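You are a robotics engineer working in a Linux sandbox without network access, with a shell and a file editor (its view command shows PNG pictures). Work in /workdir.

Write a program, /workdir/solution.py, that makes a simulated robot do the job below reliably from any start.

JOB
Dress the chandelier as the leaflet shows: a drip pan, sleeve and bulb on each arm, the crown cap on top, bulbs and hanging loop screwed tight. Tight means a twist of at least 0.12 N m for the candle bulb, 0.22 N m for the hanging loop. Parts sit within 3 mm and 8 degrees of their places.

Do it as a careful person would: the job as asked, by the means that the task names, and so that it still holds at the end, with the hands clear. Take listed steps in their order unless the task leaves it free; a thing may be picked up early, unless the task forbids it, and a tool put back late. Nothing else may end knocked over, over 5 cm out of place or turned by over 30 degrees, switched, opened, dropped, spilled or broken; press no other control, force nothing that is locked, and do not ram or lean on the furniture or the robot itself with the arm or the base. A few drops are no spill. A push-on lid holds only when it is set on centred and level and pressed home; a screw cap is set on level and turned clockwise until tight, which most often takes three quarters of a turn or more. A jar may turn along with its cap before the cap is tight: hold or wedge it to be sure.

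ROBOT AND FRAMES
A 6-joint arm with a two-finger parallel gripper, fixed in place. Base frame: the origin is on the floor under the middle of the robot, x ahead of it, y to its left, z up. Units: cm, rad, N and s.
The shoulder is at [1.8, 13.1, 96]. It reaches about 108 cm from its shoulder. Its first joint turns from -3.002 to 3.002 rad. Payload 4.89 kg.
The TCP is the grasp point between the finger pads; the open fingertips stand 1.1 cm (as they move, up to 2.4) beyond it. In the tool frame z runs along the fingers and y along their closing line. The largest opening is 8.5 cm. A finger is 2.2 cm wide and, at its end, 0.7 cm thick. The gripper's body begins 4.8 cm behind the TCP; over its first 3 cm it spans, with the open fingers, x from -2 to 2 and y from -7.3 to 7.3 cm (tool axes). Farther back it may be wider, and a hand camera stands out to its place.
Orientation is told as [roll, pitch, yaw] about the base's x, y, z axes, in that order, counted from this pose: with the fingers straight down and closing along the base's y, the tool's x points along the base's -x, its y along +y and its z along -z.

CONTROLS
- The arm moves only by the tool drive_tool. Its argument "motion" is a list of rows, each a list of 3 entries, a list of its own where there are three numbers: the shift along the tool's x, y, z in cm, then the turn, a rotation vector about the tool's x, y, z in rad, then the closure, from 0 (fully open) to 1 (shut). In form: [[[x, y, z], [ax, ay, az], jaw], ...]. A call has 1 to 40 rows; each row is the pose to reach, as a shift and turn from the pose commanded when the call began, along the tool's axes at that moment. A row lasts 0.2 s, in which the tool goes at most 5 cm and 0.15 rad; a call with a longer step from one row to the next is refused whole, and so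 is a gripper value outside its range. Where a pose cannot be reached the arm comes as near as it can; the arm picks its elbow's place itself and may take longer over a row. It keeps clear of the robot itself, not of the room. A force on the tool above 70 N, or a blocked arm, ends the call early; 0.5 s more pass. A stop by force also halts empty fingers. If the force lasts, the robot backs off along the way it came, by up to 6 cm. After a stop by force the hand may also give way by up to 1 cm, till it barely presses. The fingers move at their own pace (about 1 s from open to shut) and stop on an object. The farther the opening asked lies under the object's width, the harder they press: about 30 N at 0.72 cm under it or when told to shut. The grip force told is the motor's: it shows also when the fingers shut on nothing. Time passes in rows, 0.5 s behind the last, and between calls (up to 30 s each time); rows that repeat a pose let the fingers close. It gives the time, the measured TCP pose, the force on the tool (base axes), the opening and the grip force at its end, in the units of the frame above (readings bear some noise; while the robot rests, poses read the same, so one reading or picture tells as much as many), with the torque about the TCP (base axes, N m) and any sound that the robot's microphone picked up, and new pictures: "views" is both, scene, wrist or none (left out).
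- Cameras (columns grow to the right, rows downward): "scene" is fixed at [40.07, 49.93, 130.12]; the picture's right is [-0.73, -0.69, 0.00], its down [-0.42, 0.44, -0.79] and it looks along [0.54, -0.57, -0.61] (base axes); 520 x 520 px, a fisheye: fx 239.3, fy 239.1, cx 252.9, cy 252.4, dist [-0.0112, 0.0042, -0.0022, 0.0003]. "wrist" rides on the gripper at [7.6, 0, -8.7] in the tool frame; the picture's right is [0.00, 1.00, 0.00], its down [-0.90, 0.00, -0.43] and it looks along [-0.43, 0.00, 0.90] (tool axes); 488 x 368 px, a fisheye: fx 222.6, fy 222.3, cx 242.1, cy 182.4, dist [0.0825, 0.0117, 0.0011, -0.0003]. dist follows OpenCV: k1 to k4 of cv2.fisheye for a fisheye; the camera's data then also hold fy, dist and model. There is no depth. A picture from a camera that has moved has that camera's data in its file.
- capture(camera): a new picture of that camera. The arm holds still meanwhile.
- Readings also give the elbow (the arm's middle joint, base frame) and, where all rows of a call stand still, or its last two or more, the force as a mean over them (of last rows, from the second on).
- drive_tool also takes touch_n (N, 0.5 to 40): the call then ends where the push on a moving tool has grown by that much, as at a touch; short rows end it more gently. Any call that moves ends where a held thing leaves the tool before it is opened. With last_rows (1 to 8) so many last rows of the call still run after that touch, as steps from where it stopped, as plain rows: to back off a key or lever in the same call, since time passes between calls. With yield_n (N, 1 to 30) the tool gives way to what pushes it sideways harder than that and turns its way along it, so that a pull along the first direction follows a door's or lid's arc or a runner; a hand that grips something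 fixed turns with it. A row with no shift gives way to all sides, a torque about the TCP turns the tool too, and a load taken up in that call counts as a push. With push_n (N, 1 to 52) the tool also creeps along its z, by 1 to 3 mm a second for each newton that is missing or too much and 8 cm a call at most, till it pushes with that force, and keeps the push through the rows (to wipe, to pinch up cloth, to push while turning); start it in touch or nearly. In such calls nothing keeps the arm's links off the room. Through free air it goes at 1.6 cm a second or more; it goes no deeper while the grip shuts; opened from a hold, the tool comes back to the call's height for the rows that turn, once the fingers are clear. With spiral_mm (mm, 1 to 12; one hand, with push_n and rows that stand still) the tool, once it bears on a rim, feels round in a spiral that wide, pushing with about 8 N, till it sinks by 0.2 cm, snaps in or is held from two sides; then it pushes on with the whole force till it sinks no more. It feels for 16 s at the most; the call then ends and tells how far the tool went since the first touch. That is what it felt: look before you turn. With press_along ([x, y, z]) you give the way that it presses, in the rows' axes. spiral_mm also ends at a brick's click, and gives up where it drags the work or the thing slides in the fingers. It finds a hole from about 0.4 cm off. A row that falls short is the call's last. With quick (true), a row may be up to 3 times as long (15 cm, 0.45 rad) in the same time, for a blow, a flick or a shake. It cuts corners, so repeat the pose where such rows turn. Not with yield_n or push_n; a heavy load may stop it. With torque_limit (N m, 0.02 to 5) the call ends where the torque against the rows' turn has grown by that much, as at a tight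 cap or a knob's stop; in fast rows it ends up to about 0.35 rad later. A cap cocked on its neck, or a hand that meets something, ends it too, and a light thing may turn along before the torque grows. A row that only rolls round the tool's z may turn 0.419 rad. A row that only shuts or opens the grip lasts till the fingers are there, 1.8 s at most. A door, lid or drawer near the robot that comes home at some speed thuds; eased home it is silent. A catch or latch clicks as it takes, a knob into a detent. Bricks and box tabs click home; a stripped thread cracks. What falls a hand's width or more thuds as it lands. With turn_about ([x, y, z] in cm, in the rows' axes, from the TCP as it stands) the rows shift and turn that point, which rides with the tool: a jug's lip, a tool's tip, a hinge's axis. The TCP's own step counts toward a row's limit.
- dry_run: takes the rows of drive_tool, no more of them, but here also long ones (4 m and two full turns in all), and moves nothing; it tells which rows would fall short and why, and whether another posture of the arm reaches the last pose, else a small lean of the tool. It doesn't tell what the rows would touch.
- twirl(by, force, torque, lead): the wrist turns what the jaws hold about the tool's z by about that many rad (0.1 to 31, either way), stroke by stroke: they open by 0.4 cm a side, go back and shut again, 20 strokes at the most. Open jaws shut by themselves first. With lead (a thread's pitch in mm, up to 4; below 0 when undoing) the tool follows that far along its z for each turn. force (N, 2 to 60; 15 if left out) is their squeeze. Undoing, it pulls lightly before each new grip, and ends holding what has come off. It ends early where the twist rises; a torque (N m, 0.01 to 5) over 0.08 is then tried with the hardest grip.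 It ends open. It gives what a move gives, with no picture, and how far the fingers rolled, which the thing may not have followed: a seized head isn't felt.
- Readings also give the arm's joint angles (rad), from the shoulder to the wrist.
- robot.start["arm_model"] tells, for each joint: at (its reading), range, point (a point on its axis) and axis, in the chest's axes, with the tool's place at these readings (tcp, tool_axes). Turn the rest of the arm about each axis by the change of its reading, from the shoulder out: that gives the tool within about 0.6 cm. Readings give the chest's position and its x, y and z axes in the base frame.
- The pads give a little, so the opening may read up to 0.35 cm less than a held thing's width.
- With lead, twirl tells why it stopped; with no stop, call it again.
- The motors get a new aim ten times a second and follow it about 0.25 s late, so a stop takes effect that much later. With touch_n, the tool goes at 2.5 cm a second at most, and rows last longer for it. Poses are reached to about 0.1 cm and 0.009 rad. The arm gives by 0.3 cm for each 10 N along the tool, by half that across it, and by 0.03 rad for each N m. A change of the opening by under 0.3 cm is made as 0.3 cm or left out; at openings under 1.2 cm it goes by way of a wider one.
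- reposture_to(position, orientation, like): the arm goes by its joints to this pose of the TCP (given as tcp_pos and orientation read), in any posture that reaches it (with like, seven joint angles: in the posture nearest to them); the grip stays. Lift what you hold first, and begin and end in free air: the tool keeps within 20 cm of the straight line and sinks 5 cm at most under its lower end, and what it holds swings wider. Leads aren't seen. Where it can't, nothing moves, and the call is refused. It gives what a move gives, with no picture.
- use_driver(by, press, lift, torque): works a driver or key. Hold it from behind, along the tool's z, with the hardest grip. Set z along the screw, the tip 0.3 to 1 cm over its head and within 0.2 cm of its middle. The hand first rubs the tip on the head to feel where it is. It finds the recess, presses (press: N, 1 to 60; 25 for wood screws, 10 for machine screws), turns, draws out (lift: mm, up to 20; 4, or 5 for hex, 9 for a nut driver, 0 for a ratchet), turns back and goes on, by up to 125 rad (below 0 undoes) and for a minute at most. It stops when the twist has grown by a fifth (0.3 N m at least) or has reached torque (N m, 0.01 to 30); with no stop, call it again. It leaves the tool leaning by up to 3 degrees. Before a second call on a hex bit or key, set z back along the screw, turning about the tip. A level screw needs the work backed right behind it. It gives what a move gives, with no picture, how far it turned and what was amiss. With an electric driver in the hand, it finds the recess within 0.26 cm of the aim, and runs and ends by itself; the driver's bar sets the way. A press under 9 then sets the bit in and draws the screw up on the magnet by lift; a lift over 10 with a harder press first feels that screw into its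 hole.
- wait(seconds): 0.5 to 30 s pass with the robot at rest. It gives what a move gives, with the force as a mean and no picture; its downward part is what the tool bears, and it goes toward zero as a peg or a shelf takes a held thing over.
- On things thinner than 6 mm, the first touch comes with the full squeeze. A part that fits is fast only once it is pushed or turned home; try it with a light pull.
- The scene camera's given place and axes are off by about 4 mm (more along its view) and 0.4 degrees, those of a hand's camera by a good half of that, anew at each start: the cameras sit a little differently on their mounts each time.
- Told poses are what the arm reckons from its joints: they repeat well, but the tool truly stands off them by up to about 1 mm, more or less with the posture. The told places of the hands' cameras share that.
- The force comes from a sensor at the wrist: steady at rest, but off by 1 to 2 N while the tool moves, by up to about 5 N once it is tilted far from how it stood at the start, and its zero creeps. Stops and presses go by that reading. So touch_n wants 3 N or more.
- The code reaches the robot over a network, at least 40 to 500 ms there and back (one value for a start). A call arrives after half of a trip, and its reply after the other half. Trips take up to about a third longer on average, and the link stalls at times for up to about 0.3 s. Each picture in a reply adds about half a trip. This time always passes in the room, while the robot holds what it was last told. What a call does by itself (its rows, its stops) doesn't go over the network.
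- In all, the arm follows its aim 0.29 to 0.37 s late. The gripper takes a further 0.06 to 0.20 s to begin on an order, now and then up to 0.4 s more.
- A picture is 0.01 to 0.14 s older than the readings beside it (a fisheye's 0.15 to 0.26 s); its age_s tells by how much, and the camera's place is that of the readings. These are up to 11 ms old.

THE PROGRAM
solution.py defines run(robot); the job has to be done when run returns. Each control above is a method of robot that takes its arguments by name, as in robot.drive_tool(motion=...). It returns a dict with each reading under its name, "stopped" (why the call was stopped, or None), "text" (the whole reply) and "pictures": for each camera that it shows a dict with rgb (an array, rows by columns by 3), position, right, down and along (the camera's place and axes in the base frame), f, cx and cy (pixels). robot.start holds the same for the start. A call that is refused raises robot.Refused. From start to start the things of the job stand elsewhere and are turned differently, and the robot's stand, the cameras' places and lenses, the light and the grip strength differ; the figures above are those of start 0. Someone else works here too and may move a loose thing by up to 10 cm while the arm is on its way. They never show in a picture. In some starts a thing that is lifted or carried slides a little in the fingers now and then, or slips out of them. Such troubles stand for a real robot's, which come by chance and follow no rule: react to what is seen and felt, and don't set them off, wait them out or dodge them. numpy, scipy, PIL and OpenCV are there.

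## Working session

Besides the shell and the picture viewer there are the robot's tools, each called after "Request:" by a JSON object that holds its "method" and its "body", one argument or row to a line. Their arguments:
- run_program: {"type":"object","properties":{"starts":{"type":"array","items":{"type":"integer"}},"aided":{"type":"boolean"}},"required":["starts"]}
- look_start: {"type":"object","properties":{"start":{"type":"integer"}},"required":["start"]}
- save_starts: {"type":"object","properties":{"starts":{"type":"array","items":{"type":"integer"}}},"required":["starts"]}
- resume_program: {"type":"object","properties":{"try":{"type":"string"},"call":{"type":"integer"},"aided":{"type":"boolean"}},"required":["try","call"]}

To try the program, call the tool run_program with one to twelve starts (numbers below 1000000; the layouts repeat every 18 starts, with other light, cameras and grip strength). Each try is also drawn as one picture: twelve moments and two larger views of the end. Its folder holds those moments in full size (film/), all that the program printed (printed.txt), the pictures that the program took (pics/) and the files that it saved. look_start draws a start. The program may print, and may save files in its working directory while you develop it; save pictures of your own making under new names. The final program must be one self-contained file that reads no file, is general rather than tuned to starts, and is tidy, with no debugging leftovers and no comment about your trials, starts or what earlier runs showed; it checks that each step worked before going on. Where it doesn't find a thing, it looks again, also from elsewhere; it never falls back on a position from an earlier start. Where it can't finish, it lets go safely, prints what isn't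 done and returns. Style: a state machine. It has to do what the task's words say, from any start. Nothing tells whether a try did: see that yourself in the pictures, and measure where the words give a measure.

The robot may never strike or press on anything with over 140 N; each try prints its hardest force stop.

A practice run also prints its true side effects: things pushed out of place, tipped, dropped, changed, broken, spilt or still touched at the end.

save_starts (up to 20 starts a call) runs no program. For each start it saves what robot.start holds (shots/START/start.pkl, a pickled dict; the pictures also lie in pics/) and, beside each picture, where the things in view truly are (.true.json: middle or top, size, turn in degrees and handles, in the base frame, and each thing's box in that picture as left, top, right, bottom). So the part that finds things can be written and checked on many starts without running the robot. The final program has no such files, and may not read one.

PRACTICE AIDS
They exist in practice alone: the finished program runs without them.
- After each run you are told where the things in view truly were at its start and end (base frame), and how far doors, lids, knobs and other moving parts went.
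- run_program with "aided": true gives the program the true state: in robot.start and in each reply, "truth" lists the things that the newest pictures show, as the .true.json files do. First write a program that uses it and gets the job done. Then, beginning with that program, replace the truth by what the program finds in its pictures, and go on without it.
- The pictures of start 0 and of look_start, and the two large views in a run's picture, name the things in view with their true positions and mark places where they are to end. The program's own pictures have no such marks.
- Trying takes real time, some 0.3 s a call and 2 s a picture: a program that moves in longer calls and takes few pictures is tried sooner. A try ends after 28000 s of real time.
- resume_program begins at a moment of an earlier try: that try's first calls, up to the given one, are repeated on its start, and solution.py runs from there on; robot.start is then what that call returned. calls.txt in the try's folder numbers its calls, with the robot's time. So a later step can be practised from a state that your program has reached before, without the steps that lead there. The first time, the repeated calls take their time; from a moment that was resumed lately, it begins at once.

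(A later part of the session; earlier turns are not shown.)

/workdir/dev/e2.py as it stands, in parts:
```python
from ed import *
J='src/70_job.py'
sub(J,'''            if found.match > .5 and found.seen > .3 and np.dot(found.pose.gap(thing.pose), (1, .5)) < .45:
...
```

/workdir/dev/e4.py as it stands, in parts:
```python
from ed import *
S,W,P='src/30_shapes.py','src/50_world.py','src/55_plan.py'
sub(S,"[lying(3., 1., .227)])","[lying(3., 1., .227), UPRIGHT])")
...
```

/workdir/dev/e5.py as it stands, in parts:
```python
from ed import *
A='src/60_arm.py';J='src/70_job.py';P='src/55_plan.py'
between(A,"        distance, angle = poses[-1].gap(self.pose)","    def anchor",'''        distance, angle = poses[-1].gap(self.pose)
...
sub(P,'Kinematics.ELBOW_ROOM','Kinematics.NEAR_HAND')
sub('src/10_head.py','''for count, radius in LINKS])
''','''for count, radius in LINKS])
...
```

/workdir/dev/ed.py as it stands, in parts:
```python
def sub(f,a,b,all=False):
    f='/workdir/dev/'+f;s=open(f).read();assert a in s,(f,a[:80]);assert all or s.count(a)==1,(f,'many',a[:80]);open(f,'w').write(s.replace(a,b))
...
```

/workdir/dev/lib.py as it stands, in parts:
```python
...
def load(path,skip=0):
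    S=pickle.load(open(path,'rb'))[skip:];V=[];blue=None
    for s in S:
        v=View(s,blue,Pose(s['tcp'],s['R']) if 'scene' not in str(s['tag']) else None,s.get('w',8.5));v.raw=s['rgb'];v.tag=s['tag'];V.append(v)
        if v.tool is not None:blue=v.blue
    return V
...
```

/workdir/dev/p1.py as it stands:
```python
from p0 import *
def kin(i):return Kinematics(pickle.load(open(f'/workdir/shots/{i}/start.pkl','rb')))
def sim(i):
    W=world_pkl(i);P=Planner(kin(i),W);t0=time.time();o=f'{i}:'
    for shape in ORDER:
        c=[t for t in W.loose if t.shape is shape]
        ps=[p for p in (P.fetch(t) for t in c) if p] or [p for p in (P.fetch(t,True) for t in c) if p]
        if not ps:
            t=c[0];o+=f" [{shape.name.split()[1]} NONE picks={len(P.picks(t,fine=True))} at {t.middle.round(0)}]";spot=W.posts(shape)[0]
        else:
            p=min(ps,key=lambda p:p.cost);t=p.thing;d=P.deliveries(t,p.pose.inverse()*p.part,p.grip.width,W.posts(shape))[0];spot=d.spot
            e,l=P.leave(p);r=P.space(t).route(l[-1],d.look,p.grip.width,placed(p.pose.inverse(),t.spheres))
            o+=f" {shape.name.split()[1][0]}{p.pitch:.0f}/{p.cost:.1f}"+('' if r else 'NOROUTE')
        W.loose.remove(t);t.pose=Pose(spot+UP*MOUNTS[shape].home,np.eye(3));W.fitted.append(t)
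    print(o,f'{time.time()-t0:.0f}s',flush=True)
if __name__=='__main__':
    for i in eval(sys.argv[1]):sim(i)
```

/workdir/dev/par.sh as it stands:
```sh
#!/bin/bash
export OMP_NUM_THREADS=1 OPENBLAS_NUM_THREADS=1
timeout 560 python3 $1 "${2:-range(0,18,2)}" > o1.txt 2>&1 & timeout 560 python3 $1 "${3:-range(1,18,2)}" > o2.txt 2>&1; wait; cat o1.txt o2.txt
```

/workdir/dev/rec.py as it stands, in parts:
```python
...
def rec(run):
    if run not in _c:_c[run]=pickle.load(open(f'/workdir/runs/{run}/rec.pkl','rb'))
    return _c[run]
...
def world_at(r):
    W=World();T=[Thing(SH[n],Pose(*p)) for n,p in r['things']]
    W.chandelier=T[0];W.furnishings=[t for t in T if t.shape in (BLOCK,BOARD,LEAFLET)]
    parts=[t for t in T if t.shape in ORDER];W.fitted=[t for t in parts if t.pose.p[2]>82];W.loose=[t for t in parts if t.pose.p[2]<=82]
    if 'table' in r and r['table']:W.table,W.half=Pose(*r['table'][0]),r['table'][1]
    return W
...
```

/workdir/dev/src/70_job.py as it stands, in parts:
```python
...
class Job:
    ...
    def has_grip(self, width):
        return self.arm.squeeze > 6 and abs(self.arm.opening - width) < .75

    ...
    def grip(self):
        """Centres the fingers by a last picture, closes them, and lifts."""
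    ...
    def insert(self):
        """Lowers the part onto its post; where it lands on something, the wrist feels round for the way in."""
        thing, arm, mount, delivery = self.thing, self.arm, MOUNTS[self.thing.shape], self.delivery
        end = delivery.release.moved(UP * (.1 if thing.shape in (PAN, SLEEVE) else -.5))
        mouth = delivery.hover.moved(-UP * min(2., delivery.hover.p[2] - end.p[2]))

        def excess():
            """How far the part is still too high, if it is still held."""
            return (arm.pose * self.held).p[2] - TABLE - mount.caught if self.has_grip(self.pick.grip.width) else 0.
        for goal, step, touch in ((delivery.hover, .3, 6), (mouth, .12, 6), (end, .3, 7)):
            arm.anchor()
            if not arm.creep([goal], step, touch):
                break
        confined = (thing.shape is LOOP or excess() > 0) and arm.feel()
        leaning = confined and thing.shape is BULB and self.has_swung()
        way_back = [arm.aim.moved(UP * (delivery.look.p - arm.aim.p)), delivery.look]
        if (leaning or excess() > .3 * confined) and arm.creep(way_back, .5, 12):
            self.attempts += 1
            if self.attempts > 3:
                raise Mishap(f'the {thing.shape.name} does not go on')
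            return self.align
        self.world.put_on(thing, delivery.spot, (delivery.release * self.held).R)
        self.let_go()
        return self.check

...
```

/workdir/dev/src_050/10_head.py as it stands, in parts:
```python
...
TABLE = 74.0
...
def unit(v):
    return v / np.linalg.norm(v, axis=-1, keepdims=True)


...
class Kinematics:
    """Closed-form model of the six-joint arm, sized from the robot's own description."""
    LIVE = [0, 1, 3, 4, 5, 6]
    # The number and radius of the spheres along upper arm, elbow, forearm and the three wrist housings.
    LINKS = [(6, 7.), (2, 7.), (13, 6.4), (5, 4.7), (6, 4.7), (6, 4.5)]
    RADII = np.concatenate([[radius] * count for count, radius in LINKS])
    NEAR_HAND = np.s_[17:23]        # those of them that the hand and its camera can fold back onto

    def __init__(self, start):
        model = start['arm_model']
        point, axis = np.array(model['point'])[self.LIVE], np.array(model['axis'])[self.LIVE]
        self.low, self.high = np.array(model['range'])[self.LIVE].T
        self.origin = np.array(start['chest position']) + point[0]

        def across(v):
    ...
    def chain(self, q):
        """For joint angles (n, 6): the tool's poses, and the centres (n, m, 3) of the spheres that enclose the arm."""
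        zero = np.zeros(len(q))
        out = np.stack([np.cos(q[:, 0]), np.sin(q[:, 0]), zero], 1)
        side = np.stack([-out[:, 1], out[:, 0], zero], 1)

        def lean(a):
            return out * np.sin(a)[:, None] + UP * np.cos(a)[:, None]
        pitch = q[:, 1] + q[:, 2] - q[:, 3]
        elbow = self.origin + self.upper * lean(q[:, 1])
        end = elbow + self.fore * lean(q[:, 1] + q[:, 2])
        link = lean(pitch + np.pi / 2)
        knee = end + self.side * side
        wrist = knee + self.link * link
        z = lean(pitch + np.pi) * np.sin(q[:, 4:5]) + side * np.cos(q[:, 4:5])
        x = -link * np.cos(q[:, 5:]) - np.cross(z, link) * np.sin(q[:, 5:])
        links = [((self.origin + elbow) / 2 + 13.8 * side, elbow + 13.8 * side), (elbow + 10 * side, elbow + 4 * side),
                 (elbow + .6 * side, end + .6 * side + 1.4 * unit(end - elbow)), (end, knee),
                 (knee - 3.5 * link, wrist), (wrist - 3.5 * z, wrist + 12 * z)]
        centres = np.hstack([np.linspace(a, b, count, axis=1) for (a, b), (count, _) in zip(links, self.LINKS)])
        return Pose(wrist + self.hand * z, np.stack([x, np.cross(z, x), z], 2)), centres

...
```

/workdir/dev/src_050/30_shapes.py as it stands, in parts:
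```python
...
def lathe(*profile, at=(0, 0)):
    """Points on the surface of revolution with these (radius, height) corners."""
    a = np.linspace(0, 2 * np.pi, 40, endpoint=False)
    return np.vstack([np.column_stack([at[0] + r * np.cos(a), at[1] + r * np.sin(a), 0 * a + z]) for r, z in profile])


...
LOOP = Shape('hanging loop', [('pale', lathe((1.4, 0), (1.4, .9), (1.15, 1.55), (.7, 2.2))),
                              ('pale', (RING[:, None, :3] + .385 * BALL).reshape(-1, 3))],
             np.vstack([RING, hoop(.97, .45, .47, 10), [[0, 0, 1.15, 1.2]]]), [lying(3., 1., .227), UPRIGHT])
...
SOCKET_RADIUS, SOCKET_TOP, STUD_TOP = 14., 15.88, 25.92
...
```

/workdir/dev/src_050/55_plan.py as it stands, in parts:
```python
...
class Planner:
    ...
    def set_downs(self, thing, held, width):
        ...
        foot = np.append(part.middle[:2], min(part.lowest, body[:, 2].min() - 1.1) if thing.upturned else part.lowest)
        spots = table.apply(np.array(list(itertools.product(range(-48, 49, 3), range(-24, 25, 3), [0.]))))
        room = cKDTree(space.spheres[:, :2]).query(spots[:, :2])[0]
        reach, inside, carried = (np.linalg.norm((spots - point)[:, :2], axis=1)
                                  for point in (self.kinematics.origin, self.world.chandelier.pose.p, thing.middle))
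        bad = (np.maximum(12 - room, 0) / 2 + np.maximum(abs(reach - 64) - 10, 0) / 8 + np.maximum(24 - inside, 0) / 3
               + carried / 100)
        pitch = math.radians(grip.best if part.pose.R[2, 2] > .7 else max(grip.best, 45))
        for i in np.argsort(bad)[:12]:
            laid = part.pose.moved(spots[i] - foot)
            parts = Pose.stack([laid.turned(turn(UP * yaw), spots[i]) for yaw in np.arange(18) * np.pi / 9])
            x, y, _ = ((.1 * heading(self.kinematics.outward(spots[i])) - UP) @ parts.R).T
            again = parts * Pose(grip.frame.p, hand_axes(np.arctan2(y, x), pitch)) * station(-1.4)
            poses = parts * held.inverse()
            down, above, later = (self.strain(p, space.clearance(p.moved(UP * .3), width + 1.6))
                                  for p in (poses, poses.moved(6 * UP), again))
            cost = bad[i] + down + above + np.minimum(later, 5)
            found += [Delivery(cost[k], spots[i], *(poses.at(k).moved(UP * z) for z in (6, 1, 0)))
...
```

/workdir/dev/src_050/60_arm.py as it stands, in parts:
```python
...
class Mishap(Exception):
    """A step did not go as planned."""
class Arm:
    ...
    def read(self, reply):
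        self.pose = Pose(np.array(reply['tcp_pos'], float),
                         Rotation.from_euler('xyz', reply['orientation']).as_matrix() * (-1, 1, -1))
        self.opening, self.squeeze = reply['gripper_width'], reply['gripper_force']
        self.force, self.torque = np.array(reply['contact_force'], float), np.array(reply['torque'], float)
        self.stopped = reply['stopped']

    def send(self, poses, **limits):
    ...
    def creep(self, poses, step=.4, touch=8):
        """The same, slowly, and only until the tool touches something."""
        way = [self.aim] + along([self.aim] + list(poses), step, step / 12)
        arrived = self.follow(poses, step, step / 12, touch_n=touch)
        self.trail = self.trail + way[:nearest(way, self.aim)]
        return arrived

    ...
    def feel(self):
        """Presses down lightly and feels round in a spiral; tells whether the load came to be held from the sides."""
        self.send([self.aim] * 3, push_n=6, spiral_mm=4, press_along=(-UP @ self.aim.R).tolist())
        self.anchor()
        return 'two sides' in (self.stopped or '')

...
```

View /tmp/a.png

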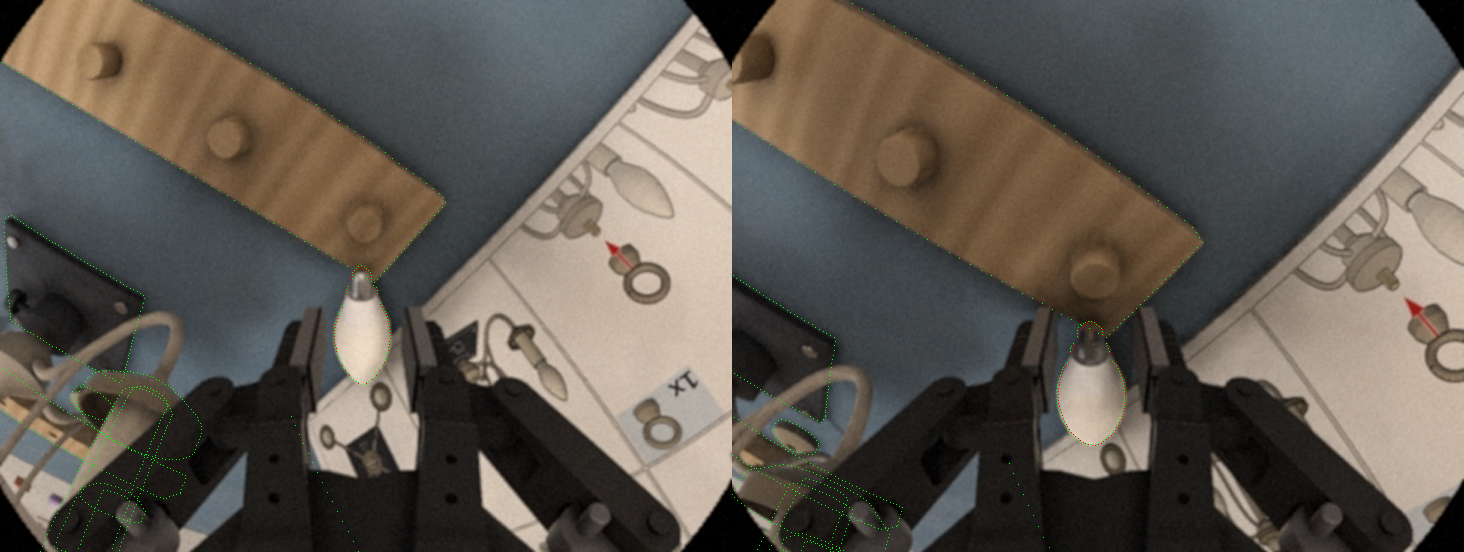

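```bash
cd /workdir/dev; cat > x9.py <<'E'
from rec import *
run='051_start13';R=rec(run)
import glob
st=pickle.load(open('../shots/13/start.pkl','rb'))
K=Kinematics(st);print(K.origin,K.upper,K.fore,K.side,K.link,K.hand)
for p,a in zip(st['arm_model']['point'],st['arm_model']['axis']):print(np.round(p,2),np.round(a,3))
n=max(i for i,r in enumerate(R,1) if r['call']<=482);r=R[n-1];W=world_at(r);print(W.chandelier.pose.p,[t for t in r['truth'] if 'chand' in t['name']])
Q=[([0.084,1.154,0.731,1.969,1.688,1.016],36,[92.85,18.06,78.14]),([0.084,1.157,0.723,1.967,1.686,1.009],61,[93.,18.04,78.19]),([0.084,1.159,0.717,1.958,1.691,1.009],67,[92.97,17.96,78.11]),([0.08,1.154,0.709,1.939,1.689,1.011],63,[93.09,17.53,78.78]),([0.086,1.157,0.717,1.958,1.689,1.011],8,[93.06,17.99,78.2]),([0.084,1.178,0.672,1.918,1.693,1.045],12,[93.36,17.92,78.2]),([0.086,1.175,0.681,1.925,1.698,1.049],26,[93.28,17.83,78.15])]
rim=lathe((.47,STUD_TOP))+W.chandelier.pose.p
for q,F,tcp in Q:
    P,c=K.chain(np.array([q]));a,b=c[0][8],c[0][20];u=unit(b-a);side=np.array([-np.sin(q[0]),np.cos(q[0]),0]);nrm=np.cross(u,side)
    d=rim-(a-.6*side);t=d@u;lat=d@side;ver=d@nrm;i=np.hypot(lat,ver).argmin()
    print(F,(P.p[0]-tcp).round(2),'along from end',round(t[i]-K.fore,1),'lat',lat[i].round(2),'ver',ver[i].round(2),'r0',np.hypot(lat,ver)[i].round(2),'r.6',np.hypot(lat-.6,ver).min().round(2))
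E
python3 x9.py; grep -n -i "forearm\|leant" ../runs/022_start13/printed.txt ../runs/023_start7/printed.txt | cut -c1-330 | head -30
```

```text
[ 6.01  0.   96.  ] 42.49792889119322 39.20077785901882 13.404021 10.00003790844882 24.211010665414065
[6. 0. 0.] [0. 0. 1.]
[14.87 10.57  0.  ] [0.643 0.766 0.   ]
[14.87 10.57  0.  ] [0. 0. 0.]
[ 3.47  3.03 42.32] [0.643 0.766 0.   ]
[ 33.12 -21.85  48.53] [-0.643 -0.766  0.   ]
[ 41.29 -12.12  48.53] [-0.766  0.643 -0.001]
[ 48.95 -18.56  38.54] [ 0.001 -0.001 -1.   ]
[76.537  0.11  73.997] [{'name': 'chandelier leaflet', 'centre': [107.8, 22.2, 87.3], 'size': [42.0, 19.3, 26.5], 'yaw': -90.0, 'tilt': 0, 'foot_top_z': [74.0, 100.5]}]
36 [ 0.09 -0.13 -0.17] along from end -5.1 lat -5.35 ver -2.89 r0 6.08 r.6 6.61
61 [ 0.11 -0.05 -0.12] along from end -5.2 lat -5.35 ver -2.96 r0 6.12 r.6 6.65
67 [ 0.12 -0.09 -0.02] along from end -5.3 lat -5.35 ver -3.04 r0 6.15 r.6 6.68
63 [-0.01  0.03 -0.08] along from end -5.1 lat -5.07 ver -3.63 r0 6.24 r.6 6.73
8 [0.02 0.1  0.07] along from end -5.2 lat -5.49 ver -3.17 r0 6.34 r.6 6.87
12 [ 0.01 -0.07 -0.03] along from end -5.9 lat -5.35 ver -3.29 r0 6.28 r.6 6.8
26 [-0.02  0.06 -0.06] along from end -5.8 lat -5.48 ver -3.21 r0 6.35 r.6 6.88
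../runs/022_start13/printed.txt:12:the forearm leant on something, up to 81 N
../runs/022_start13/printed.txt:17:stopped in row 17: the arm was blocked (forearm on something outside); the commanded pose is now the measured one
../runs/023_start7/printed.txt:1:-6 0 -1.57 hit fore [-5.2  0.1  6.2] link [ -5.5 -13.3  -6. ] tool -14.5 15.5 ['the forearm leant on something, up to 35 N']
../runs/023_start7/printed.txt:2:-6 3 -1.57 hit fore [-5.3  3.   5.4] link [ -4.6 -10.4  -6. ] tool -12.0 14.6 ['the forearm leant on something, up to 22 N']
../runs/023_start7/printed.txt:3:-6 -3 -1.57 hit fore [-5.1 -3.1  5.6] link [ -4.8 -16.5  -5.9] tool -17.3 15.0 ['the forearm leant on something, up to 29 N']
../runs/023_start7/printed.txt:4:-3 0 -1.57 hit fore [-1.5  0.1  6.2] link [ -5.6 -13.3  -3. ] tool -13.1 16.1 ['the forearm leant on something, up to 51 N']
../runs/023_start7/printed.txt:5:0 0 -1.57 hit fore [ 1.9 -0.   6. ] link [ -6.3 -13.4  -0.3] tool -12.0 17.4 ['the forearm leant on something, up to 42 N']
../runs/023_start7/printed.txt:6:0 3 -1.57 hit fore [2.2 3.  5.8] link [ -6.2 -10.4   0.2] tool -9.0 17.0 ['the forearm leant on something, up to 20 N']
../runs/023_start7/printed.txt:7:0 -3 -1.57 hit fore [ 1.8 -3.1  5. ] link [ -5.3 -16.5   0. ] tool -14.5 17.2 ['the forearm leant on something, up to 21 N']
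../runs/023_start7/printed.txt:8:0 -6 -1.57 hit fore [ 0.2 -6.   0.5] link [ -0.6 -19.4  -0. ] tool -17.1 14.0 ['the forearm leant on something, up to 27 N']
../runs/023_start7/printed.txt:10:3 0 -1.57 hit fore [ 5.4 -0.   4.3] link [ -6.1 -13.4   3.3] tool -10.2 18.6 ['the forearm leant on something, up to 20 N']
../runs/023_start7/printed.txt:11:5 0 -1.57 hit fore [6.8 0.1 2.4] link [ -5.2 -13.3   5. ] tool -9.3 18.7 ['the forearm leant on something, up to 15 N']
../runs/023_start7/printed.txt:12:7 0 -1.57 hit fore [ 6.9 -0.  -2.2] link [ -1.8 -13.4   7. ] tool -8.4 17.3 ['the forearm leant on something, up to 8 N']
../runs/023_start7/printed.txt:14:4 4 -1.57 hit fore [5.6 4.2 2.8] link [-5.  -9.2  3.8] tool -6.3 16.9 ['the forearm leant on something, up to 18 N']
../runs/023_start7/printed.txt:15:4 -4 -1.57 hit fore [ 5.  -4.1  0.5] link [ -2.8 -17.5   4.1] tool -13.4 17.6 ['the forearm leant on something, up to 22 N']
../runs/023_start7/printed.txt:16:0 7 -1.57 hit fore [1.6 7.1 4.1] link [-4.4 -6.3 -0. ] tool -5.5 14.7 ['the forearm leant on something, up to 17 N']
../runs/023_start7/printed.txt:17:0 10 -1.57 hit fore [ 1.8 10.   5.5] link [-5.8 -3.4 -0.2] tool -3.1 15.8 ['the forearm leant on something, up to 17 N']
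../runs/023_start7/printed.txt:18:0 13.4 -1.57 hit fore [ 2.1 13.4  5.4] link [-5.8 -0.  -0. ] tool -0.0 15.8 ['the forearm leant on something, up to 19 N']
../runs/023_start7/printed.txt:19:0 16 -1.57 hit fore [ 2.3 16.   5.3] link [-5.8  2.6  0.2] tool 2.4 15.8 ['the forearm leant on something, up to 4 N']
../runs/023_start7/printed.txt:20:0 18 -1.57 hit fore [ 0.9 18.3  2.1] link [-2.3  4.8 -0.1] tool 4.2 12.6 ['the forearm leant on something, up to 41 N']
../runs/023_start7/printed.txt:21:3 13.4 -1.57 hit fore [ 5.2 13.3  3.9] link [-5.8 -0.1  3. ] tool 1.3 16.0 ['the forearm leant on something, up to 15 N']
../runs/023_start7/printed.txt:22:5 13.4 -1.57 hit fore [ 5.5 13.5 -0.5] link [-2.4  0.1  4.9] tool 2.5 13.1 ['the forearm leant on something, up to 14 N']
../runs/023_start7/printed.txt:23:-3 13.4 0 hit fore [-1.6 13.4  5. ] link [-3.1 -0.   4.2] tool 1.8 13.6 ['the forearm leant on something, up to 50 N']
../runs/023_start7/printed.txt:24:-6 13.4 0 hit fore [-5.1 13.4  4.5] link [-5.9 -0.   3.2] tool 1.4 16.2 ['the forearm leant on something, up to 6 N']
../runs/023_start7/printed.txt:26:5 13.4 0 hit fore [ 6.1 13.4  1. ] link [ 4.9 -0.   3.8] tool 1.7 6.2 ['the forearm leant on something, up to 25 N']
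../runs/023_start7/printed.txt:27:10 13.4 0 hit fore [10.7 13.4 -1.9] link [ 9.9 -0.   4.5] tool 2.0 4.1 ['the wrist leant on something, up to 27 N']
../runs/023_start7/printed.txt:28:13 13.4 0 hit fore [11.9 13.4 -5.9] link [13. -0.  3.] tool 1.3 4.0 ['the wrist leant on something, up to 48 N']
../runs/023_start7/printed.txt:29:15 13.4 0 hit fore [11.5 13.4 -9.6] link [14.9 -0.   0.8] tool 0.3 5.0 ['the wrist leant on something, up to 19 N']
../runs/023_start7/printed.txt:30:10 9 0 hit fore [ 9.7  9.  -3.9] link [10.1 -4.4  2.6] tool -2.8 4.3 ['the wrist leant on something, up to 5 N']
../runs/023_start7/printed.txt:31:10 7 0 hit fore [ 8.5  7.  -5.2] link [ 9.9 -6.4  1. ] tool -5.4 3.7 ['the wrist leant on something, up to 7 N']
```

```bash
cd /workdir/dev; cat ed.py; python3 - <<'E'
import pickle
s=pickle.load(open('../shots/13/start.pkl','rb'));print(list(s.keys()));print(repr(s['text'])[:300], repr(s['stopped']))
E
grep -n "LEANT" patch.py; export OMP_NUM_THREADS=1; (time ./par.sh s2.py) 2>&1 | tee s2_before.txt
```

```text
def sub(f,a,b,all=False):
    f='/workdir/dev/'+f;s=open(f).read();assert a in s,(f,a[:80]);assert all or s.count(a)==1,(f,'many',a[:80]);open(f,'w').write(s.replace(a,b))
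def between(f,a,b,new):
    f='/workdir/dev/'+f;s=open(f).read();i=s.index(a);j=s.index(b,i+1) if b else len(s);open(f,'w').write(s[:i]+new+s[j:])
['stopped', 'text', 'clock', 'tcp_pos', 'orientation', 'contact_force', 'torque', 'gripper_width', 'gripper_force', 'joint angles', 'elbow', 'chest position', 'chest axes', 'pictures', 'arm_model']
'clock: 0.0\ntcp_pos: [48.96, -18.55, 120.31]\norientation: [-0.002, 0.0, 0.0]\ncontact_force: [0.0, 0.0, 0.0]\ntorque: [0.0, 0.0, 0.0]\ngripper_width: 8.51\ngripper_force: 0.0\njoint angles: [-0.698, -0.091, 0.0, 1.503, 1.414, 1.571, -0.698]\nelbow: [3.49, 2.99, 138.3]\nchest position: [0.01, -0.0, None
15:            if 'leant' in rep.get('text', ''): L('   LEANT', rep['text'][rep['text'].index('leant') - 14:][:70].replace(chr(10), ' '), rep['joint angles'])
0.0: [b[ 23. -31.] 4.1 >[ 36. -21.] 1.7] [b[14. -6.] 1.2 >[39.  6.] 2.3] [b[2. 5.] 0.9 >[ 6. 12.] 2.0] p1.2 p0.6 p0.6 p0.6 s0.2 s0.2 s0.2 s0.2 b0.4 b0.4 b0.7 b0.4 c0.8 l1.7 fitted 14 14s
2.0: [b[ 3. -0.] 1.2 >[45. -0.] 0.5] [b[12. -4.] 1.3 >[18. 12.] 0.5] [p[-11.  -7.] 4.5 >[48. 18.] 2.1] p1.3 p0.7 p0.6 p0.6 s0.2 s0.2 s1.2 s0.2 b0.4 b0.4 b0.4 b0.7 c0.8 l1.8 fitted 14 24s
4.0: [l[12. -9.] 1.7 >[45. -3.] 0.6] p0.6 p0.6 p0.6 p0.8 s0.2 s0.2 s0.3 s0.2 b0.4 b0.4 b2.4 [b[ 16. -22.] 1.5 >[ 39. -21.] 0.3] b0.4 c0.8 l1.8 fitted 14 17s
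6.0: [l[5. 1.] 7.5 >[ 45. -24.] 0.7] [b[32.  2.] 4.9 >[45. -9.] 2.1] p0.6 p0.6 p1.2 p0.6 s0.2 s0.2 s0.2 s0.3 b2.5 b1.2 b0.4 b1.0 c3.1 l1.8 fitted 14 38s
8.0: [b[11. -5.] 2.1 >[48.  3.] 0.8] [l[-0. -3.] 4.9 >[33.  9.] 1.0] p4.1 p0.6 p1.8 p0.6 s0.2 s0.2 s0.5 s0.2 b0.7 b0.4 b0.7 b0.4 c0.8 l1.8 fitted 14 33s
10.0: p0.6 p0.6 p0.6 p0.6 s0.2 s0.9 s0.9 s0.2 b2.8 b0.4 b0.7 b2.9 c0.8 l2.4 fitted 14 8s
12.0: [b[-10. -14.] 2.3 >[36. 12.] 0.6] TOW [s[-37. -30.] 2.5 >[48.  3.] 0.9] p0.6 p1.6 p1.2 p1.6 s0.2 s0.2 s0.2 s0.5 b0.7 b0.4 [b[10.  6.] 1.2 >[36. 12.] 0.3] b0.4 [b[ 20. -24.] 1.2 >[39. -3.] 0.3] b0.4 c2.7 l1.7 fitted 14 32s
14.0: [b[  6. -21.] 4.4 >[-48. -24.] 1.2] [b[ -5. -20.] 5.7 >[ 48. -18.] 3.9] [s[-1. -5.] 6.6 >[-42. -24.] 3.8] p0.6 p0.6 p1.2 p1.6 s0.3 s0.2 s0.3 s0.4 b0.4 b2.8 b0.4 b1.6 c1.7 [l[ 34. -12.] 0.9 >[-39. -21.] 0.8] l1.7 fitted 14 53s
16.0: [b[2. 1.] 1.0 >[ 42. -24.] 0.5] p0.6 p0.6 p1.6 p2.1 s0.2 s0.2 s0.3 s0.2 b0.4 b2.4 b1.0 b0.4 c0.8 l1.8 fitted 14 13s
1.0: [b[ 4. -0.] 2.8 >[ 48. -12.] 0.5] p0.6 p0.6 p0.6 p2.0 s0.3 s0.2 s0.2 s0.2 b0.7 b2.2 b0.4 b1.4 c0.8 [l[ 13. -15.] 0.7 >[ 39. -15.] 0.3] l1.8 fitted 14 16s
3.0: p0.6 p0.6 p1.2 p1.2 s0.2 s0.9 s0.2 s0.2 b2.4 b2.5 b1.2 [b[ 15. -28.] 1.0 >[ 39. -24.] 0.3] b0.4 c3.5 l2.8 fitted 14 14s
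5.0: [b[ -9. -12.] 1.6 >[-48.   0.] 1.8] [c[5. 4.] 2.5 >[-0. 15.] 2.8] p1.5 p0.6 p1.9 p0.6 s1.1 s0.2 s0.3 s0.3 b3.4 b0.4 b1.6 b0.4 c1.7 l1.8 fitted 14 16s
7.0: [b[-8.  5.] 2.5 >[-45. -12.] 2.6] [c[7. 5.] 2.0 >[36. -9.] 2.6] p0.6 p0.6 p2.0 p1.2 s0.2 s0.2 s0.3 s0.2 b1.0 b0.4 b1.9 [b[-45. -12.] 0.5 >[-39. -24.] 0.7] b0.4 c0.8 l3.5 fitted 14 27s
9.0: [b[-2.  3.] 1.6 >[ 48. -21.] 1.1] p0.6 p0.6 p0.6 p0.6 s0.2 s0.2 s0.2 s0.2 b0.4 b0.4 b1.0 [b[ 11. -28.] 1.0 >[ 39. -24.] 0.3] b0.4 c0.8 l2.6 fitted 14 16s
11.0: p0.6 p0.6 p0.6 p1.8 s0.2 s0.2 s0.9 s0.2 b0.4 b1.5 b0.4 b2.3 c0.8 l2.5 fitted 14 17s
13.0: [l[6. 3.] 2.6 >[-33. -15.] 1.2] p0.6 p0.6 p0.6 p0.6 s0.2 s0.3 s0.3 s0.4 b0.7 b1.5 b0.4 [b[ 11. -25.] 1.3 >[ 36. -24.] 0.4] b0.4 c2.1 l1.7 fitted 14 20s
15.0: [b[ 0. -0.] 4.6 >[-33.  -3.] 2.5] [l[  6. -20.] 8.2 >[-33. -12.] 3.0] p1.9 p0.6 p1.6 p1.2 s0.2 s0.2 s0.2 s0.2 b0.4 b2.8 b3.1 [b[ 28. -24.] 1.2 >[-48.  -9.] 1.0] b0.4 c2.7 l1.8 fitted 14 100s
17.0: [b[15. -1.] 5.6 >[-48. -18.] 0.7] p0.6 p0.6 p1.1 p0.6 s0.2 s0.2 s1.7 s0.2 b0.4 b0.4 b1.0 b0.4 c0.8 l1.7 fitted 14 33s

real	4m19.754s
user	6m59.193s
sys	1m9.268s
```

```bash
cd /workdir/dev; cp -r src src_051; cat > /tmp/e.py <<'E'
from ed import *
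sub('src/10_head.py',"(13, 6.4), (5, 4.7)","(16, 6.7), (5, 4.7)")
sub('src/10_head.py',"np.s_[17:23]","np.s_[19:26]")
sub('src/10_head.py',"(elbow + .6 * side, end + .6 * side + 1.4 * unit(end - elbow))","(elbow + .2 * side, end + .2 * side + 1.1 * unit(end - elbow))")
sub('src/60_arm.py',"        self.stopped = reply['stopped']\n","        self.stopped = reply['stopped'] or ('the arm leant on something' if 'leant on' in reply['text'] else None)\n")
sub('src/70_job.py','''        def excess():
            """How far the part is still too high, if it is still held."""
            return (arm.pose * self.held).p[2] - TABLE - mount.caught if self.has_grip(self.pick.grip.width) else 0.
''','''        def above(height):
            """How far the part is above this height, if it is still held."""
            return (arm.pose * self.held).p[2] - TABLE - height if self.has_grip(self.pick.grip.width) else 0.
''')
sub('src/70_job.py','''        confined = (thing.shape is LOOP or excess() > 0) and arm.feel()
''','''        confined = (thing.shape is LOOP or above(mount.caught) > 0) and arm.feel()
        # A thread that sinks below where it should come to rest has slid past its post.
        missed = thing.slack and above(mount.rest) < -.38
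''')
sub('src/70_job.py',"if (leaning or excess() > .3 * confined) and arm.creep(way_back, .5, 12):","if (missed or leaning or above(mount.caught) > .3 * confined) and arm.creep(way_back, .5, 12):")
sub('src/70_job.py',"            if self.attempts > 3:\n                raise Mishap(f'the {thing.shape.name} does not go on')","            if missed or self.attempts > 3:\n                raise Mishap(f'the {thing.shape.name} does not go on')")
E
PYTHONPATH=. python3 /tmp/e.py; diff -r src src_051; cat p1.py | head -20; cat base.py | head; cat lib.py | head -12
```

```text
diff -r src/10_head.py src_051/10_head.py
117c117
<     LINKS = [(6, 7.), (2, 7.), (16, 6.7), (5, 4.7), (6, 4.7), (6, 4.5)]
---
>     LINKS = [(6, 7.), (2, 7.), (13, 6.4), (5, 4.7), (6, 4.7), (6, 4.5)]
119c119
<     NEAR_HAND = np.s_[19:26]        # those of them that the hand and its camera can fold back onto
---
>     NEAR_HAND = np.s_[17:23]        # those of them that the hand and its camera can fold back onto
152c152
<                  (elbow + .2 * side, end + .2 * side + 1.1 * unit(end - elbow)), (end, knee),
---
>                  (elbow + .6 * side, end + .6 * side + 1.4 * unit(end - elbow)), (end, knee),
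diff -r src/60_arm.py src_051/60_arm.py
21c21
<         self.stopped = reply['stopped'] or ('the arm leant on something' if 'leant on' in reply['text'] else None)
---
>         self.stopped = reply['stopped']
diff -r src/70_job.py src_051/70_job.py
346,348c346,348
<         def above(height):
<             """How far the part is above this height, if it is still held."""
<             return (arm.pose * self.held).p[2] - TABLE - height if self.has_grip(self.pick.grip.width) else 0.
---
>         def excess():
>             """How far the part is still too high, if it is still held."""
>             return (arm.pose * self.held).p[2] - TABLE - mount.caught if self.has_grip(self.pick.grip.width) else 0.
353,355c353
<         confined = (thing.shape is LOOP or above(mount.caught) > 0) and arm.feel()
<         # A thread that sinks below where it should come to rest has slid past its post.
<         missed = thing.slack and above(mount.rest) < -.38
---
>         confined = (thing.shape is LOOP or excess() > 0) and arm.feel()
358c356
<         if (missed or leaning or above(mount.caught) > .3 * confined) and arm.creep(way_back, .5, 12):
---
>         if (leaning or excess() > .3 * confined) and arm.creep(way_back, .5, 12):
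360c358
<             if missed or self.attempts > 3:
---
>             if self.attempts > 3:
from p0 import *
def kin(i):return Kinematics(pickle.load(open(f'/workdir/shots/{i}/start.pkl','rb')))
def sim(i):
    W=world_pkl(i);P=Planner(kin(i),W);t0=time.time();o=f'{i}:'
    for shape in ORDER:
        c=[t for t in W.loose if t.shape is shape]
        ps=[p for p in (P.fetch(t) for t in c) if p] or [p for p in (P.fetch(t,True) for t in c) if p]
        if not ps:
            t=c[0];o+=f" [{shape.name.split()[1]} NONE picks={len(P.picks(t,fine=True))} at {t.middle.round(0)}]";spot=W.posts(shape)[0]
        else:
            p=min(ps,key=lambda p:p.cost);t=p.thing;d=P.deliveries(t,p.pose.inverse()*p.part,p.grip.width,W.posts(shape))[0];spot=d.spot
            e,l=P.leave(p);r=P.space(t).route(l[-1],d.look,p.grip.width,placed(p.pose.inverse(),t.spheres))
            o+=f" {shape.name.split()[1][0]}{p.pitch:.0f}/{p.cost:.1f}"+('' if r else 'NOROUTE')
        W.loose.remove(t);t.pose=Pose(spot+UP*MOUNTS[shape].home,np.eye(3));W.fitted.append(t)
    print(o,f'{time.time()-t0:.0f}s',flush=True)
if __name__=='__main__':
    for i in eval(sys.argv[1]):sim(i)
import math, pickle
import numpy as np, cv2
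from scipy.spatial.transform import Rotation as Rot
R0=np.diag([-1.,1.,-1.])
def rot_of(o): return Rot.from_euler('xyz',o).as_matrix()@R0
def ori_of(R): return Rot.from_matrix(R@R0).as_euler('xyz')
def frame(z,x):
    z=np.array(z,float);z/=np.linalg.norm(z);x=np.array(x,float);x-=z*(x@z);x/=np.linalg.norm(x)
    return np.column_stack([x,np.cross(z,x),z])
class Arm:
import glob,pickle,sys,time
sys.path.insert(0,'/workdir/dev')
for f in sorted(glob.glob('/workdir/dev/src/*.py')):exec(compile(open(f).read(),f,'exec'))
from truth import truth
from mont import mont
np.set_printoptions(precision=3,suppress=True,linewidth=220)
def load(path,skip=0):
    S=pickle.load(open(path,'rb'))[skip:];V=[];blue=None
    for s in S:
        v=View(s,blue,Pose(s['tcp'],s['R']) if 'scene' not in str(s['tag']) else None,s.get('w',8.5));v.raw=s['rgb'];v.tag=s['tag'];V.append(v)
        if v.tool is not None:blue=v.blue
    return V
```

```bash
cd /workdir/dev; export OMP_NUM_THREADS=1; (time ./par.sh s2.py) 2>&1 | tee s2_after.txt
```

```text
0.0: [b[ 23. -31.] 4.0 >[ 36. -21.] 1.7] [b[14. -6.] 1.2 >[39.  6.] 2.3] [b[2. 5.] 0.9 >[ 6. 12.] 2.0] p1.2 p0.6 p0.6 p0.6 s0.2 s0.2 s0.2 s0.2 b0.4 b0.4 b0.7 b0.4 c0.8 l1.7 fitted 14 14s
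2.0: [b[ 3. -0.] 1.2 >[45. -0.] 0.5] [b[12. -4.] 1.3 >[18. 12.] 0.5] [p[-11.  -7.] 4.5 >[48. 18.] 2.1] p1.3 p0.7 p0.6 p0.6 s0.2 s0.2 s1.2 s0.2 b0.4 b0.4 b0.4 b0.7 c0.8 l1.8 fitted 14 23s
4.0: [l[12. -9.] 1.7 >[45. -3.] 0.6] p0.6 p0.6 p0.6 p0.8 s0.2 s0.2 s0.3 s0.2 b0.4 b0.4 b2.6 [b[ 16. -22.] 1.5 >[ 39. -21.] 0.3] b0.4 c0.8 l1.8 fitted 14 16s
6.0: [l[5. 1.] 7.7 >[ 45. -24.] 0.7] [b[32.  2.] 4.9 >[ 36. -24.] 2.9] p0.6 p0.6 p1.2 p0.6 s0.2 s0.2 s0.2 s0.3 b2.6 b1.7 b0.4 b1.0 c3.1 l1.8 fitted 14 42s
8.0: [b[11. -5.] 2.1 >[48.  3.] 0.8] [l[-0. -3.] 5.3 >[33.  9.] 1.0] p4.1 p0.6 p1.8 p0.6 s0.2 s0.2 s0.5 s0.2 b0.7 b0.4 b0.7 b0.4 c0.8 l1.8 fitted 14 33s
10.0: p0.6 p0.6 p0.6 p0.6 s0.2 s0.9 s0.9 s0.2 b2.8 b0.4 b0.7 b3.0 c0.8 l2.4 fitted 14 8s
12.0: [b[-10. -14.] 2.3 >[36. 12.] 0.6] p0.6 p1.6 p1.2 !!no drip pan is within reach fitted 3 87s
14.0: [b[  6. -21.] 4.5 >[-48. -24.] 1.2] [b[ -5. -20.] 5.7 >[ 48. -18.] 3.9] [s[-1. -5.] 6.8 >[-42. -24.] 3.8] p0.6 p0.6 p1.2 p1.6 s0.3 s0.2 s0.3 s0.4 b0.4 b2.8 b0.4 b1.6 c1.7 [l[ 34. -12.] 0.9 >[-39. -21.] 0.8] l1.7 fitted 14 55s
16.0: [b[2. 1.] 1.0 >[ 42. -24.] 0.5] p0.6 p0.6 p1.6 p2.2 s0.2 s0.2 s0.3 s0.2 b0.4 b2.4 b1.0 b0.4 c0.8 l2.1 fitted 14 14s
1.0: [b[ 4. -0.] 2.8 >[ 48. -12.] 0.5] p0.6 p0.6 p0.6 p2.0 s0.3 s0.2 s0.2 s0.2 b0.7 b2.2 b0.4 b1.4 c0.8 [l[ 13. -15.] 0.7 >[ 39. -15.] 0.3] l1.8 fitted 14 16s
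3.0: p0.6 p0.6 p1.2 p1.2 s0.2 s0.9 s0.2 s0.2 b2.4 b2.5 b1.2 [b[ 15. -28.] 1.0 >[ 39. -24.] 0.3] b0.4 c3.4 l2.8 fitted 14 14s
5.0: [b[ -9. -12.] 1.6 >[-48.   0.] 1.8] [c[5. 4.] 2.5 >[ 6. 12.] 6.3] p1.5 p0.6 p1.9 p0.6 s2.7 s0.2 s0.3 s0.3 b3.5 b0.4 b1.6 b0.4 c2.8 l1.8 fitted 14 16s
7.0: [b[-8.  5.] 2.3 >[-45. -12.] 2.6] [c[7. 5.] 2.0 >[36. -9.] 2.6] p0.6 p0.6 p2.0 p1.2 s0.2 s0.2 s0.3 s0.2 b1.0 b0.4 b1.7 [b[-45. -12.] 0.6 >[-39. -24.] 0.7] b0.4 c0.8 l3.5 fitted 14 26s
9.0: [b[-2.  3.] 1.6 >[ 48. -21.] 1.1] p0.6 p0.6 p0.6 p0.6 s0.2 s0.2 s0.2 s0.2 b0.4 b0.4 b1.0 [b[ 11. -28.] 1.0 >[ 39. -24.] 0.3] b0.4 c0.8 l2.4 fitted 14 15s
11.0: p0.6 p0.6 p0.6 p1.8 s0.2 s0.2 s0.9 s0.3 b0.4 b1.5 b0.4 b2.5 c0.8 l2.5 fitted 14 15s
13.0: [l[6. 3.] 2.6 >[-33. -15.] 1.2] p0.6 p0.6 p0.6 p0.6 s0.2 s0.3 s0.3 s0.4 b0.7 b1.5 b0.4 [b[ 11. -25.] 1.3 >[ 36. -24.] 0.4] b0.4 c2.1 l1.7 fitted 14 19s
15.0: [b[ 0. -0.] 4.3 >[-33.  -9.] 2.6] [l[  6. -20.] 7.7 >[12. 12.] 12.1 CORN] p1.9 p0.6 p1.6 p1.2 s0.2 s0.2 s0.2 s0.2 b0.4 b2.8 [b[  7. -27.] 1.2 >[-39.  -9.] 0.6] b0.4 [b[ 28. -24.] 1.2 >[-39.  -9.] 0.7] b0.4 c2.7 [l[12. 12.] 6.6 >[-39.  -9.] 0.8] l1.8 fitted 14 130s
17.0: [b[15. -1.] 5.5 >[-48. -18.] 0.7] p0.6 p0.6 p1.1 p0.6 s0.2 s0.2 s1.7 s0.3 b0.4 b0.4 b1.0 b0.4 c0.8 l1.7 fitted 14 36s

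real	4m50.998s
user	8m22.859s
sys	1m10.083s
```

```bash
cd /workdir/dev; cp src_051/10_head.py src/10_head.py; cat > /tmp/e.py <<'E'
from ed import *
sub('src/10_head.py','''    # The number and radius of the spheres along upper arm, elbow, forearm and the three wrist housings.
    LINKS = [(6, 7.), (2, 7.), (13, 6.4), (5, 4.7), (6, 4.7), (6, 4.5)]''','''    # The number and radius of the spheres along upper arm, elbow, both flanks of the forearm and the wrist housings.
    LINKS = [(6, 7.), (2, 7.), (11, 6.4), (13, 6.4), (5, 4.7), (6, 4.7), (6, 4.5)]''')
sub('src/10_head.py',"np.s_[17:23]","np.s_[28:34]")
sub('src/10_head.py',"                 (elbow + .6 * side, end + .6 * side + 1.4 * unit(end - elbow)), (end, knee),\n","                 (elbow - .3 * side, end - .3 * side - 3.5 * unit(end - elbow)),\n                 (elbow + .6 * side, end + .6 * side + 1.4 * unit(end - elbow)), (end, knee),\n")
E
PYTHONPATH=. python3 /tmp/e.py; diff src/10_head.py src_051/10_head.py; export OMP_NUM_THREADS=1; time ./par.sh s2.py "[12,(12,1),(12,2),5,6]" "[15,(15,1),(12,3)]"
```

```text
116,117c116,117
<     # The number and radius of the spheres along upper arm, elbow, both flanks of the forearm and the wrist housings.
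<     LINKS = [(6, 7.), (2, 7.), (11, 6.4), (13, 6.4), (5, 4.7), (6, 4.7), (6, 4.5)]
---
>     # The number and radius of the spheres along upper arm, elbow, forearm and the three wrist housings.
>     LINKS = [(6, 7.), (2, 7.), (13, 6.4), (5, 4.7), (6, 4.7), (6, 4.5)]
119c119
<     NEAR_HAND = np.s_[28:34]        # those of them that the hand and its camera can fold back onto
---
>     NEAR_HAND = np.s_[17:23]        # those of them that the hand and its camera can fold back onto
152d151
<                  (elbow - .3 * side, end - .3 * side - 3.5 * unit(end - elbow)),
12.0: [b[-10. -14.] 2.3 >[36. 12.] 0.6] TOW [s[-37. -30.] 2.5 >[48.  3.] 0.9] p0.6 p1.6 p1.2 p1.8 s0.2 s0.2 s0.2 s0.5 b0.7 b0.4 [b[10.  6.] 1.2 >[36. 12.] 0.3] b0.4 [b[ 20. -24.] 1.2 >[39. -3.] 0.3] b0.4 c2.7 l1.7 fitted 14 36s
12.1: [b[-10. -14.] 2.3 >[36. 12.] 0.6] TOW [s[-37. -30.] 2.5 >[48.  3.] 0.9] p0.6 p1.6 p1.2 p1.8 s0.2 s0.2 s0.2 s0.5 b0.7 b0.4 [b[10.  6.] 1.2 >[36. 12.] 0.3] b0.4 [b[ 20. -24.] 1.2 >[39. -3.] 0.3] b0.4 c2.7 l1.7 fitted 14 37s
12.2: [b[-10. -14.] 2.3 >[36. 12.] 0.6] TOW [s[-37. -30.] 2.5 >[48.  3.] 0.9] p0.6 p1.6 p1.2 p1.8 s0.2 s0.2 s0.2 s0.5 b0.7 b0.4 [b[10.  6.] 1.2 >[36. 12.] 0.3] b0.4 [b[ 20. -24.] 1.2 >[39. -3.] 0.3] b0.4 c2.7 l1.7 fitted 14 36s
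5.0: [b[ -9. -12.] 1.6 >[-48.   0.] 1.8] [c[5. 4.] 2.5 >[ 3. 18.] 6.0] p1.5 p0.6 p1.9 p0.6 s2.5 s0.2 s0.3 s0.3 b3.5 b0.4 b1.6 b0.4 c1.7 l1.8 fitted 14 16s
6.0: [l[5. 1.] 7.5 >[ 45. -24.] 0.7] [b[32.  2.] 4.9 >[45. -9.] 2.1] p0.6 p0.6 p1.2 p0.6 s0.2 s0.2 s0.2 s0.3 b2.5 b1.2 b0.4 b1.0 c3.1 l1.8 fitted 14 37s
15.0: [b[ 0. -0.] 4.1 >[-33.  -9.] 2.6] [l[  6. -20.] 8.2 >[15. 12.] 8.6 CORN] p1.9 p0.6 p1.6 p1.2 s0.2 s0.2 s0.2 s0.2 b0.4 b2.8 [b[  7. -27.] 1.2 >[-39.  -9.] 0.6] b0.4 [b[ 28. -24.] 1.2 >[-39.  -9.] 0.7] b0.4 c2.7 [l[15. 12.] 6.6 >[-39.  -9.] 0.8] l1.8 fitted 14 132s
15.1: [b[ 0. -0.] 4.1 >[-33.  -9.] 2.6] [l[  6. -20.] 7.9 >[12. 12.] 8.7 CORN] p1.9 p0.6 p1.6 p1.2 s0.2 s0.2 s0.2 s0.2 b0.4 b3.0 b3.0 [b[ 28. -24.] 1.2 >[-39.  -9.] 0.7] b0.4 c2.7 [l[12. 12.] 6.9 >[-39.  -9.] 0.8] l1.8 fitted 14 130s
12.3: [b[-10. -14.] 2.3 >[36. 12.] 0.6] TOW [s[-37. -30.] 2.5 >[48.  3.] 0.9] p0.6 p1.6 p1.2 p1.8 s0.2 s0.2 s0.2 s0.5 b0.7 b0.4 [b[10.  6.] 1.2 >[36. 12.] 0.3] b0.4 [b[ 20. -24.] 1.2 >[39. -3.] 0.3] b0.4 c2.7 l1.7 fitted 14 33s
real	4m55.627s
user	6m38.857s
sys	0m58.167s
```

```bash
cd /workdir/dev; cat > /tmp/e.py <<'E'
from ed import *
sub('src/55_plan.py','''        for i in np.argsort(bad)[:12]:
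''','''        for count, i in enumerate(np.argsort(bad)[:48]):
            if count >= 12 and any(delivery.cost < bad[i] + 1 for delivery in found):
                break
''')
E
PYTHONPATH=. python3 /tmp/e.py; export OMP_NUM_THREADS=1; time ./par.sh s2.py 2>&1 | tee s2_after.txt
```

```text
0.0: [b[ 23. -31.] 4.1 >[ 36. -21.] 1.7] [b[14. -6.] 1.2 >[39.  6.] 2.3] [b[2. 5.] 0.9 >[ 6. 12.] 2.0] p1.2 p0.6 p0.6 p0.6 s0.2 s0.2 s0.2 s0.2 b0.4 b0.4 b0.7 b0.4 c0.8 l1.7 fitted 14 14s
2.0: [b[ 3. -0.] 1.2 >[45. -0.] 0.5] [b[12. -4.] 1.3 >[18. 12.] 0.5] [p[-11.  -7.] 4.5 >[48. 18.] 2.1] p1.3 p0.7 p0.6 p0.6 s0.2 s0.2 s1.2 s0.2 b0.4 b0.4 b0.4 b0.7 c0.8 l1.8 fitted 14 24s
4.0: [l[12. -9.] 1.7 >[45. -3.] 0.6] p0.6 p0.6 p0.6 p0.8 s0.2 s0.2 s0.3 s0.2 b0.4 b0.4 b2.4 [b[ 16. -22.] 1.5 >[ 39. -21.] 0.3] b0.4 c0.8 l1.8 fitted 14 17s
6.0: [l[5. 1.] 7.5 >[ 45. -24.] 0.7] [b[32.  2.] 4.9 >[45. -9.] 2.1] p0.6 p0.6 p1.2 p0.6 s0.2 s0.2 s0.2 s0.3 b2.5 b1.2 b0.4 b1.0 c3.1 l1.8 fitted 14 38s
8.0: [b[11. -5.] 2.1 >[48.  3.] 0.8] [l[-0. -3.] 5.2 >[33.  9.] 1.0] p4.3 p0.6 p1.8 p0.6 s0.2 s0.2 s0.5 s0.2 b0.7 b0.4 b0.7 b0.4 c0.8 l1.8 fitted 14 37s
10.0: p0.6 p0.6 p0.6 p0.6 s0.2 s0.9 s0.9 s0.2 b2.8 b0.4 b0.7 b2.9 c0.8 l2.4 fitted 14 8s
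12.0: [b[-10. -14.] 2.3 >[36. 12.] 0.6] TOW [s[-37. -30.] 2.5 >[48.  3.] 0.9] p0.6 p1.6 p1.2 p1.8 s0.2 s0.2 s0.2 s0.5 b0.7 b0.4 [b[10.  6.] 1.2 >[36. 12.] 0.3] b0.4 [b[ 20. -24.] 1.2 >[39. -3.] 0.3] b0.4 c2.7 l1.7 fitted 14 33s
14.0: [b[  6. -21.] 4.5 >[-48. -24.] 1.2] [b[ -5. -20.] 5.7 >[ 48. -18.] 3.9] [s[-1. -5.] 6.7 >[-42. -24.] 3.8] p0.6 p0.6 p1.2 p1.6 s0.3 s0.2 s0.3 s0.4 b0.4 b2.8 b0.4 b1.6 c1.7 [l[ 34. -12.] 0.9 >[-39. -21.] 0.8] l1.7 fitted 14 53s
16.0: [b[2. 1.] 1.0 >[ 42. -24.] 0.5] p0.6 p0.6 p1.6 p2.1 s0.2 s0.2 s0.3 s0.2 b0.4 b2.4 b1.0 b0.4 c0.8 l1.8 fitted 14 13s
1.0: [b[ 4. -0.] 2.8 >[ 48. -12.] 0.5] p0.6 p0.6 p0.6 p2.0 s0.3 s0.2 s0.2 s0.2 b0.7 b2.2 b0.4 b1.4 c0.8 [l[ 13. -15.] 0.7 >[ 39. -15.] 0.3] l1.8 fitted 14 16s
3.0: p0.6 p0.6 p1.2 p1.2 s0.2 s0.9 s0.2 s0.2 b2.4 b2.5 b1.2 [b[ 15. -28.] 1.0 >[ 39. -24.] 0.3] b0.4 c3.4 l2.8 fitted 14 14s
5.0: [b[ -9. -12.] 1.6 >[-48.   0.] 1.8] [c[5. 4.] 2.5 >[-33.   3.] 2.7] p1.5 p0.6 p1.9 p0.6 s2.5 s0.2 s0.3 s0.3 b3.4 b0.4 b1.6 b0.4 c0.8 l1.8 fitted 14 16s
7.0: [b[-8.  5.] 2.3 >[-45. -12.] 2.6] [c[7. 5.] 2.0 >[36. -9.] 2.6] p0.6 p0.6 p2.0 p1.2 s0.2 s0.2 s0.3 s0.2 b1.0 b0.4 b1.8 [b[-45. -12.] 0.6 >[-39. -24.] 0.7] b0.4 c0.8 l3.5 fitted 14 30s
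9.0: [b[-2.  3.] 1.6 >[ 48. -21.] 1.1] p0.6 p0.6 p0.6 p0.6 s0.2 s0.2 s0.2 s0.2 b0.4 b0.4 b1.0 [b[ 11. -28.] 1.0 >[ 39. -24.] 0.3] b0.4 c0.8 l2.6 fitted 14 17s
11.0: p0.6 p0.6 p0.6 p1.8 s0.2 s0.2 s0.9 s0.2 b0.4 b1.5 b0.4 b2.3 c0.8 l2.5 fitted 14 18s
13.0: [l[6. 3.] 2.6 >[-33. -15.] 1.2] p0.6 p0.6 p0.6 p0.6 s0.2 s0.3 s0.3 s0.4 b0.7 b1.5 b0.4 [b[ 11. -25.] 1.3 >[ 36. -24.] 0.4] b0.4 c2.1 l1.7 fitted 14 21s
15.0: [b[ 0. -0.] 4.1 >[-33.  -9.] 2.6] [l[  6. -20.] 7.9 >[-36.   0.] 3.9] p1.9 p0.6 p1.6 p1.2 s0.2 s0.2 s0.2 s0.2 b0.4 b2.9 b3.0 [b[ 28. -24.] 1.2 >[-48.  -9.] 1.0] b0.4 c2.7 l1.8 fitted 14 105s
17.0: [b[15. -1.] 5.6 >[-48. -18.] 0.7] p0.6 p0.6 p1.1 p0.6 s0.2 s0.2 s1.7 s0.2 b0.4 b0.4 b1.0 b0.4 c0.8 l1.7 fitted 14 35s
real	4m32.175s
user	7m16.364s
sys	1m9.166s
```

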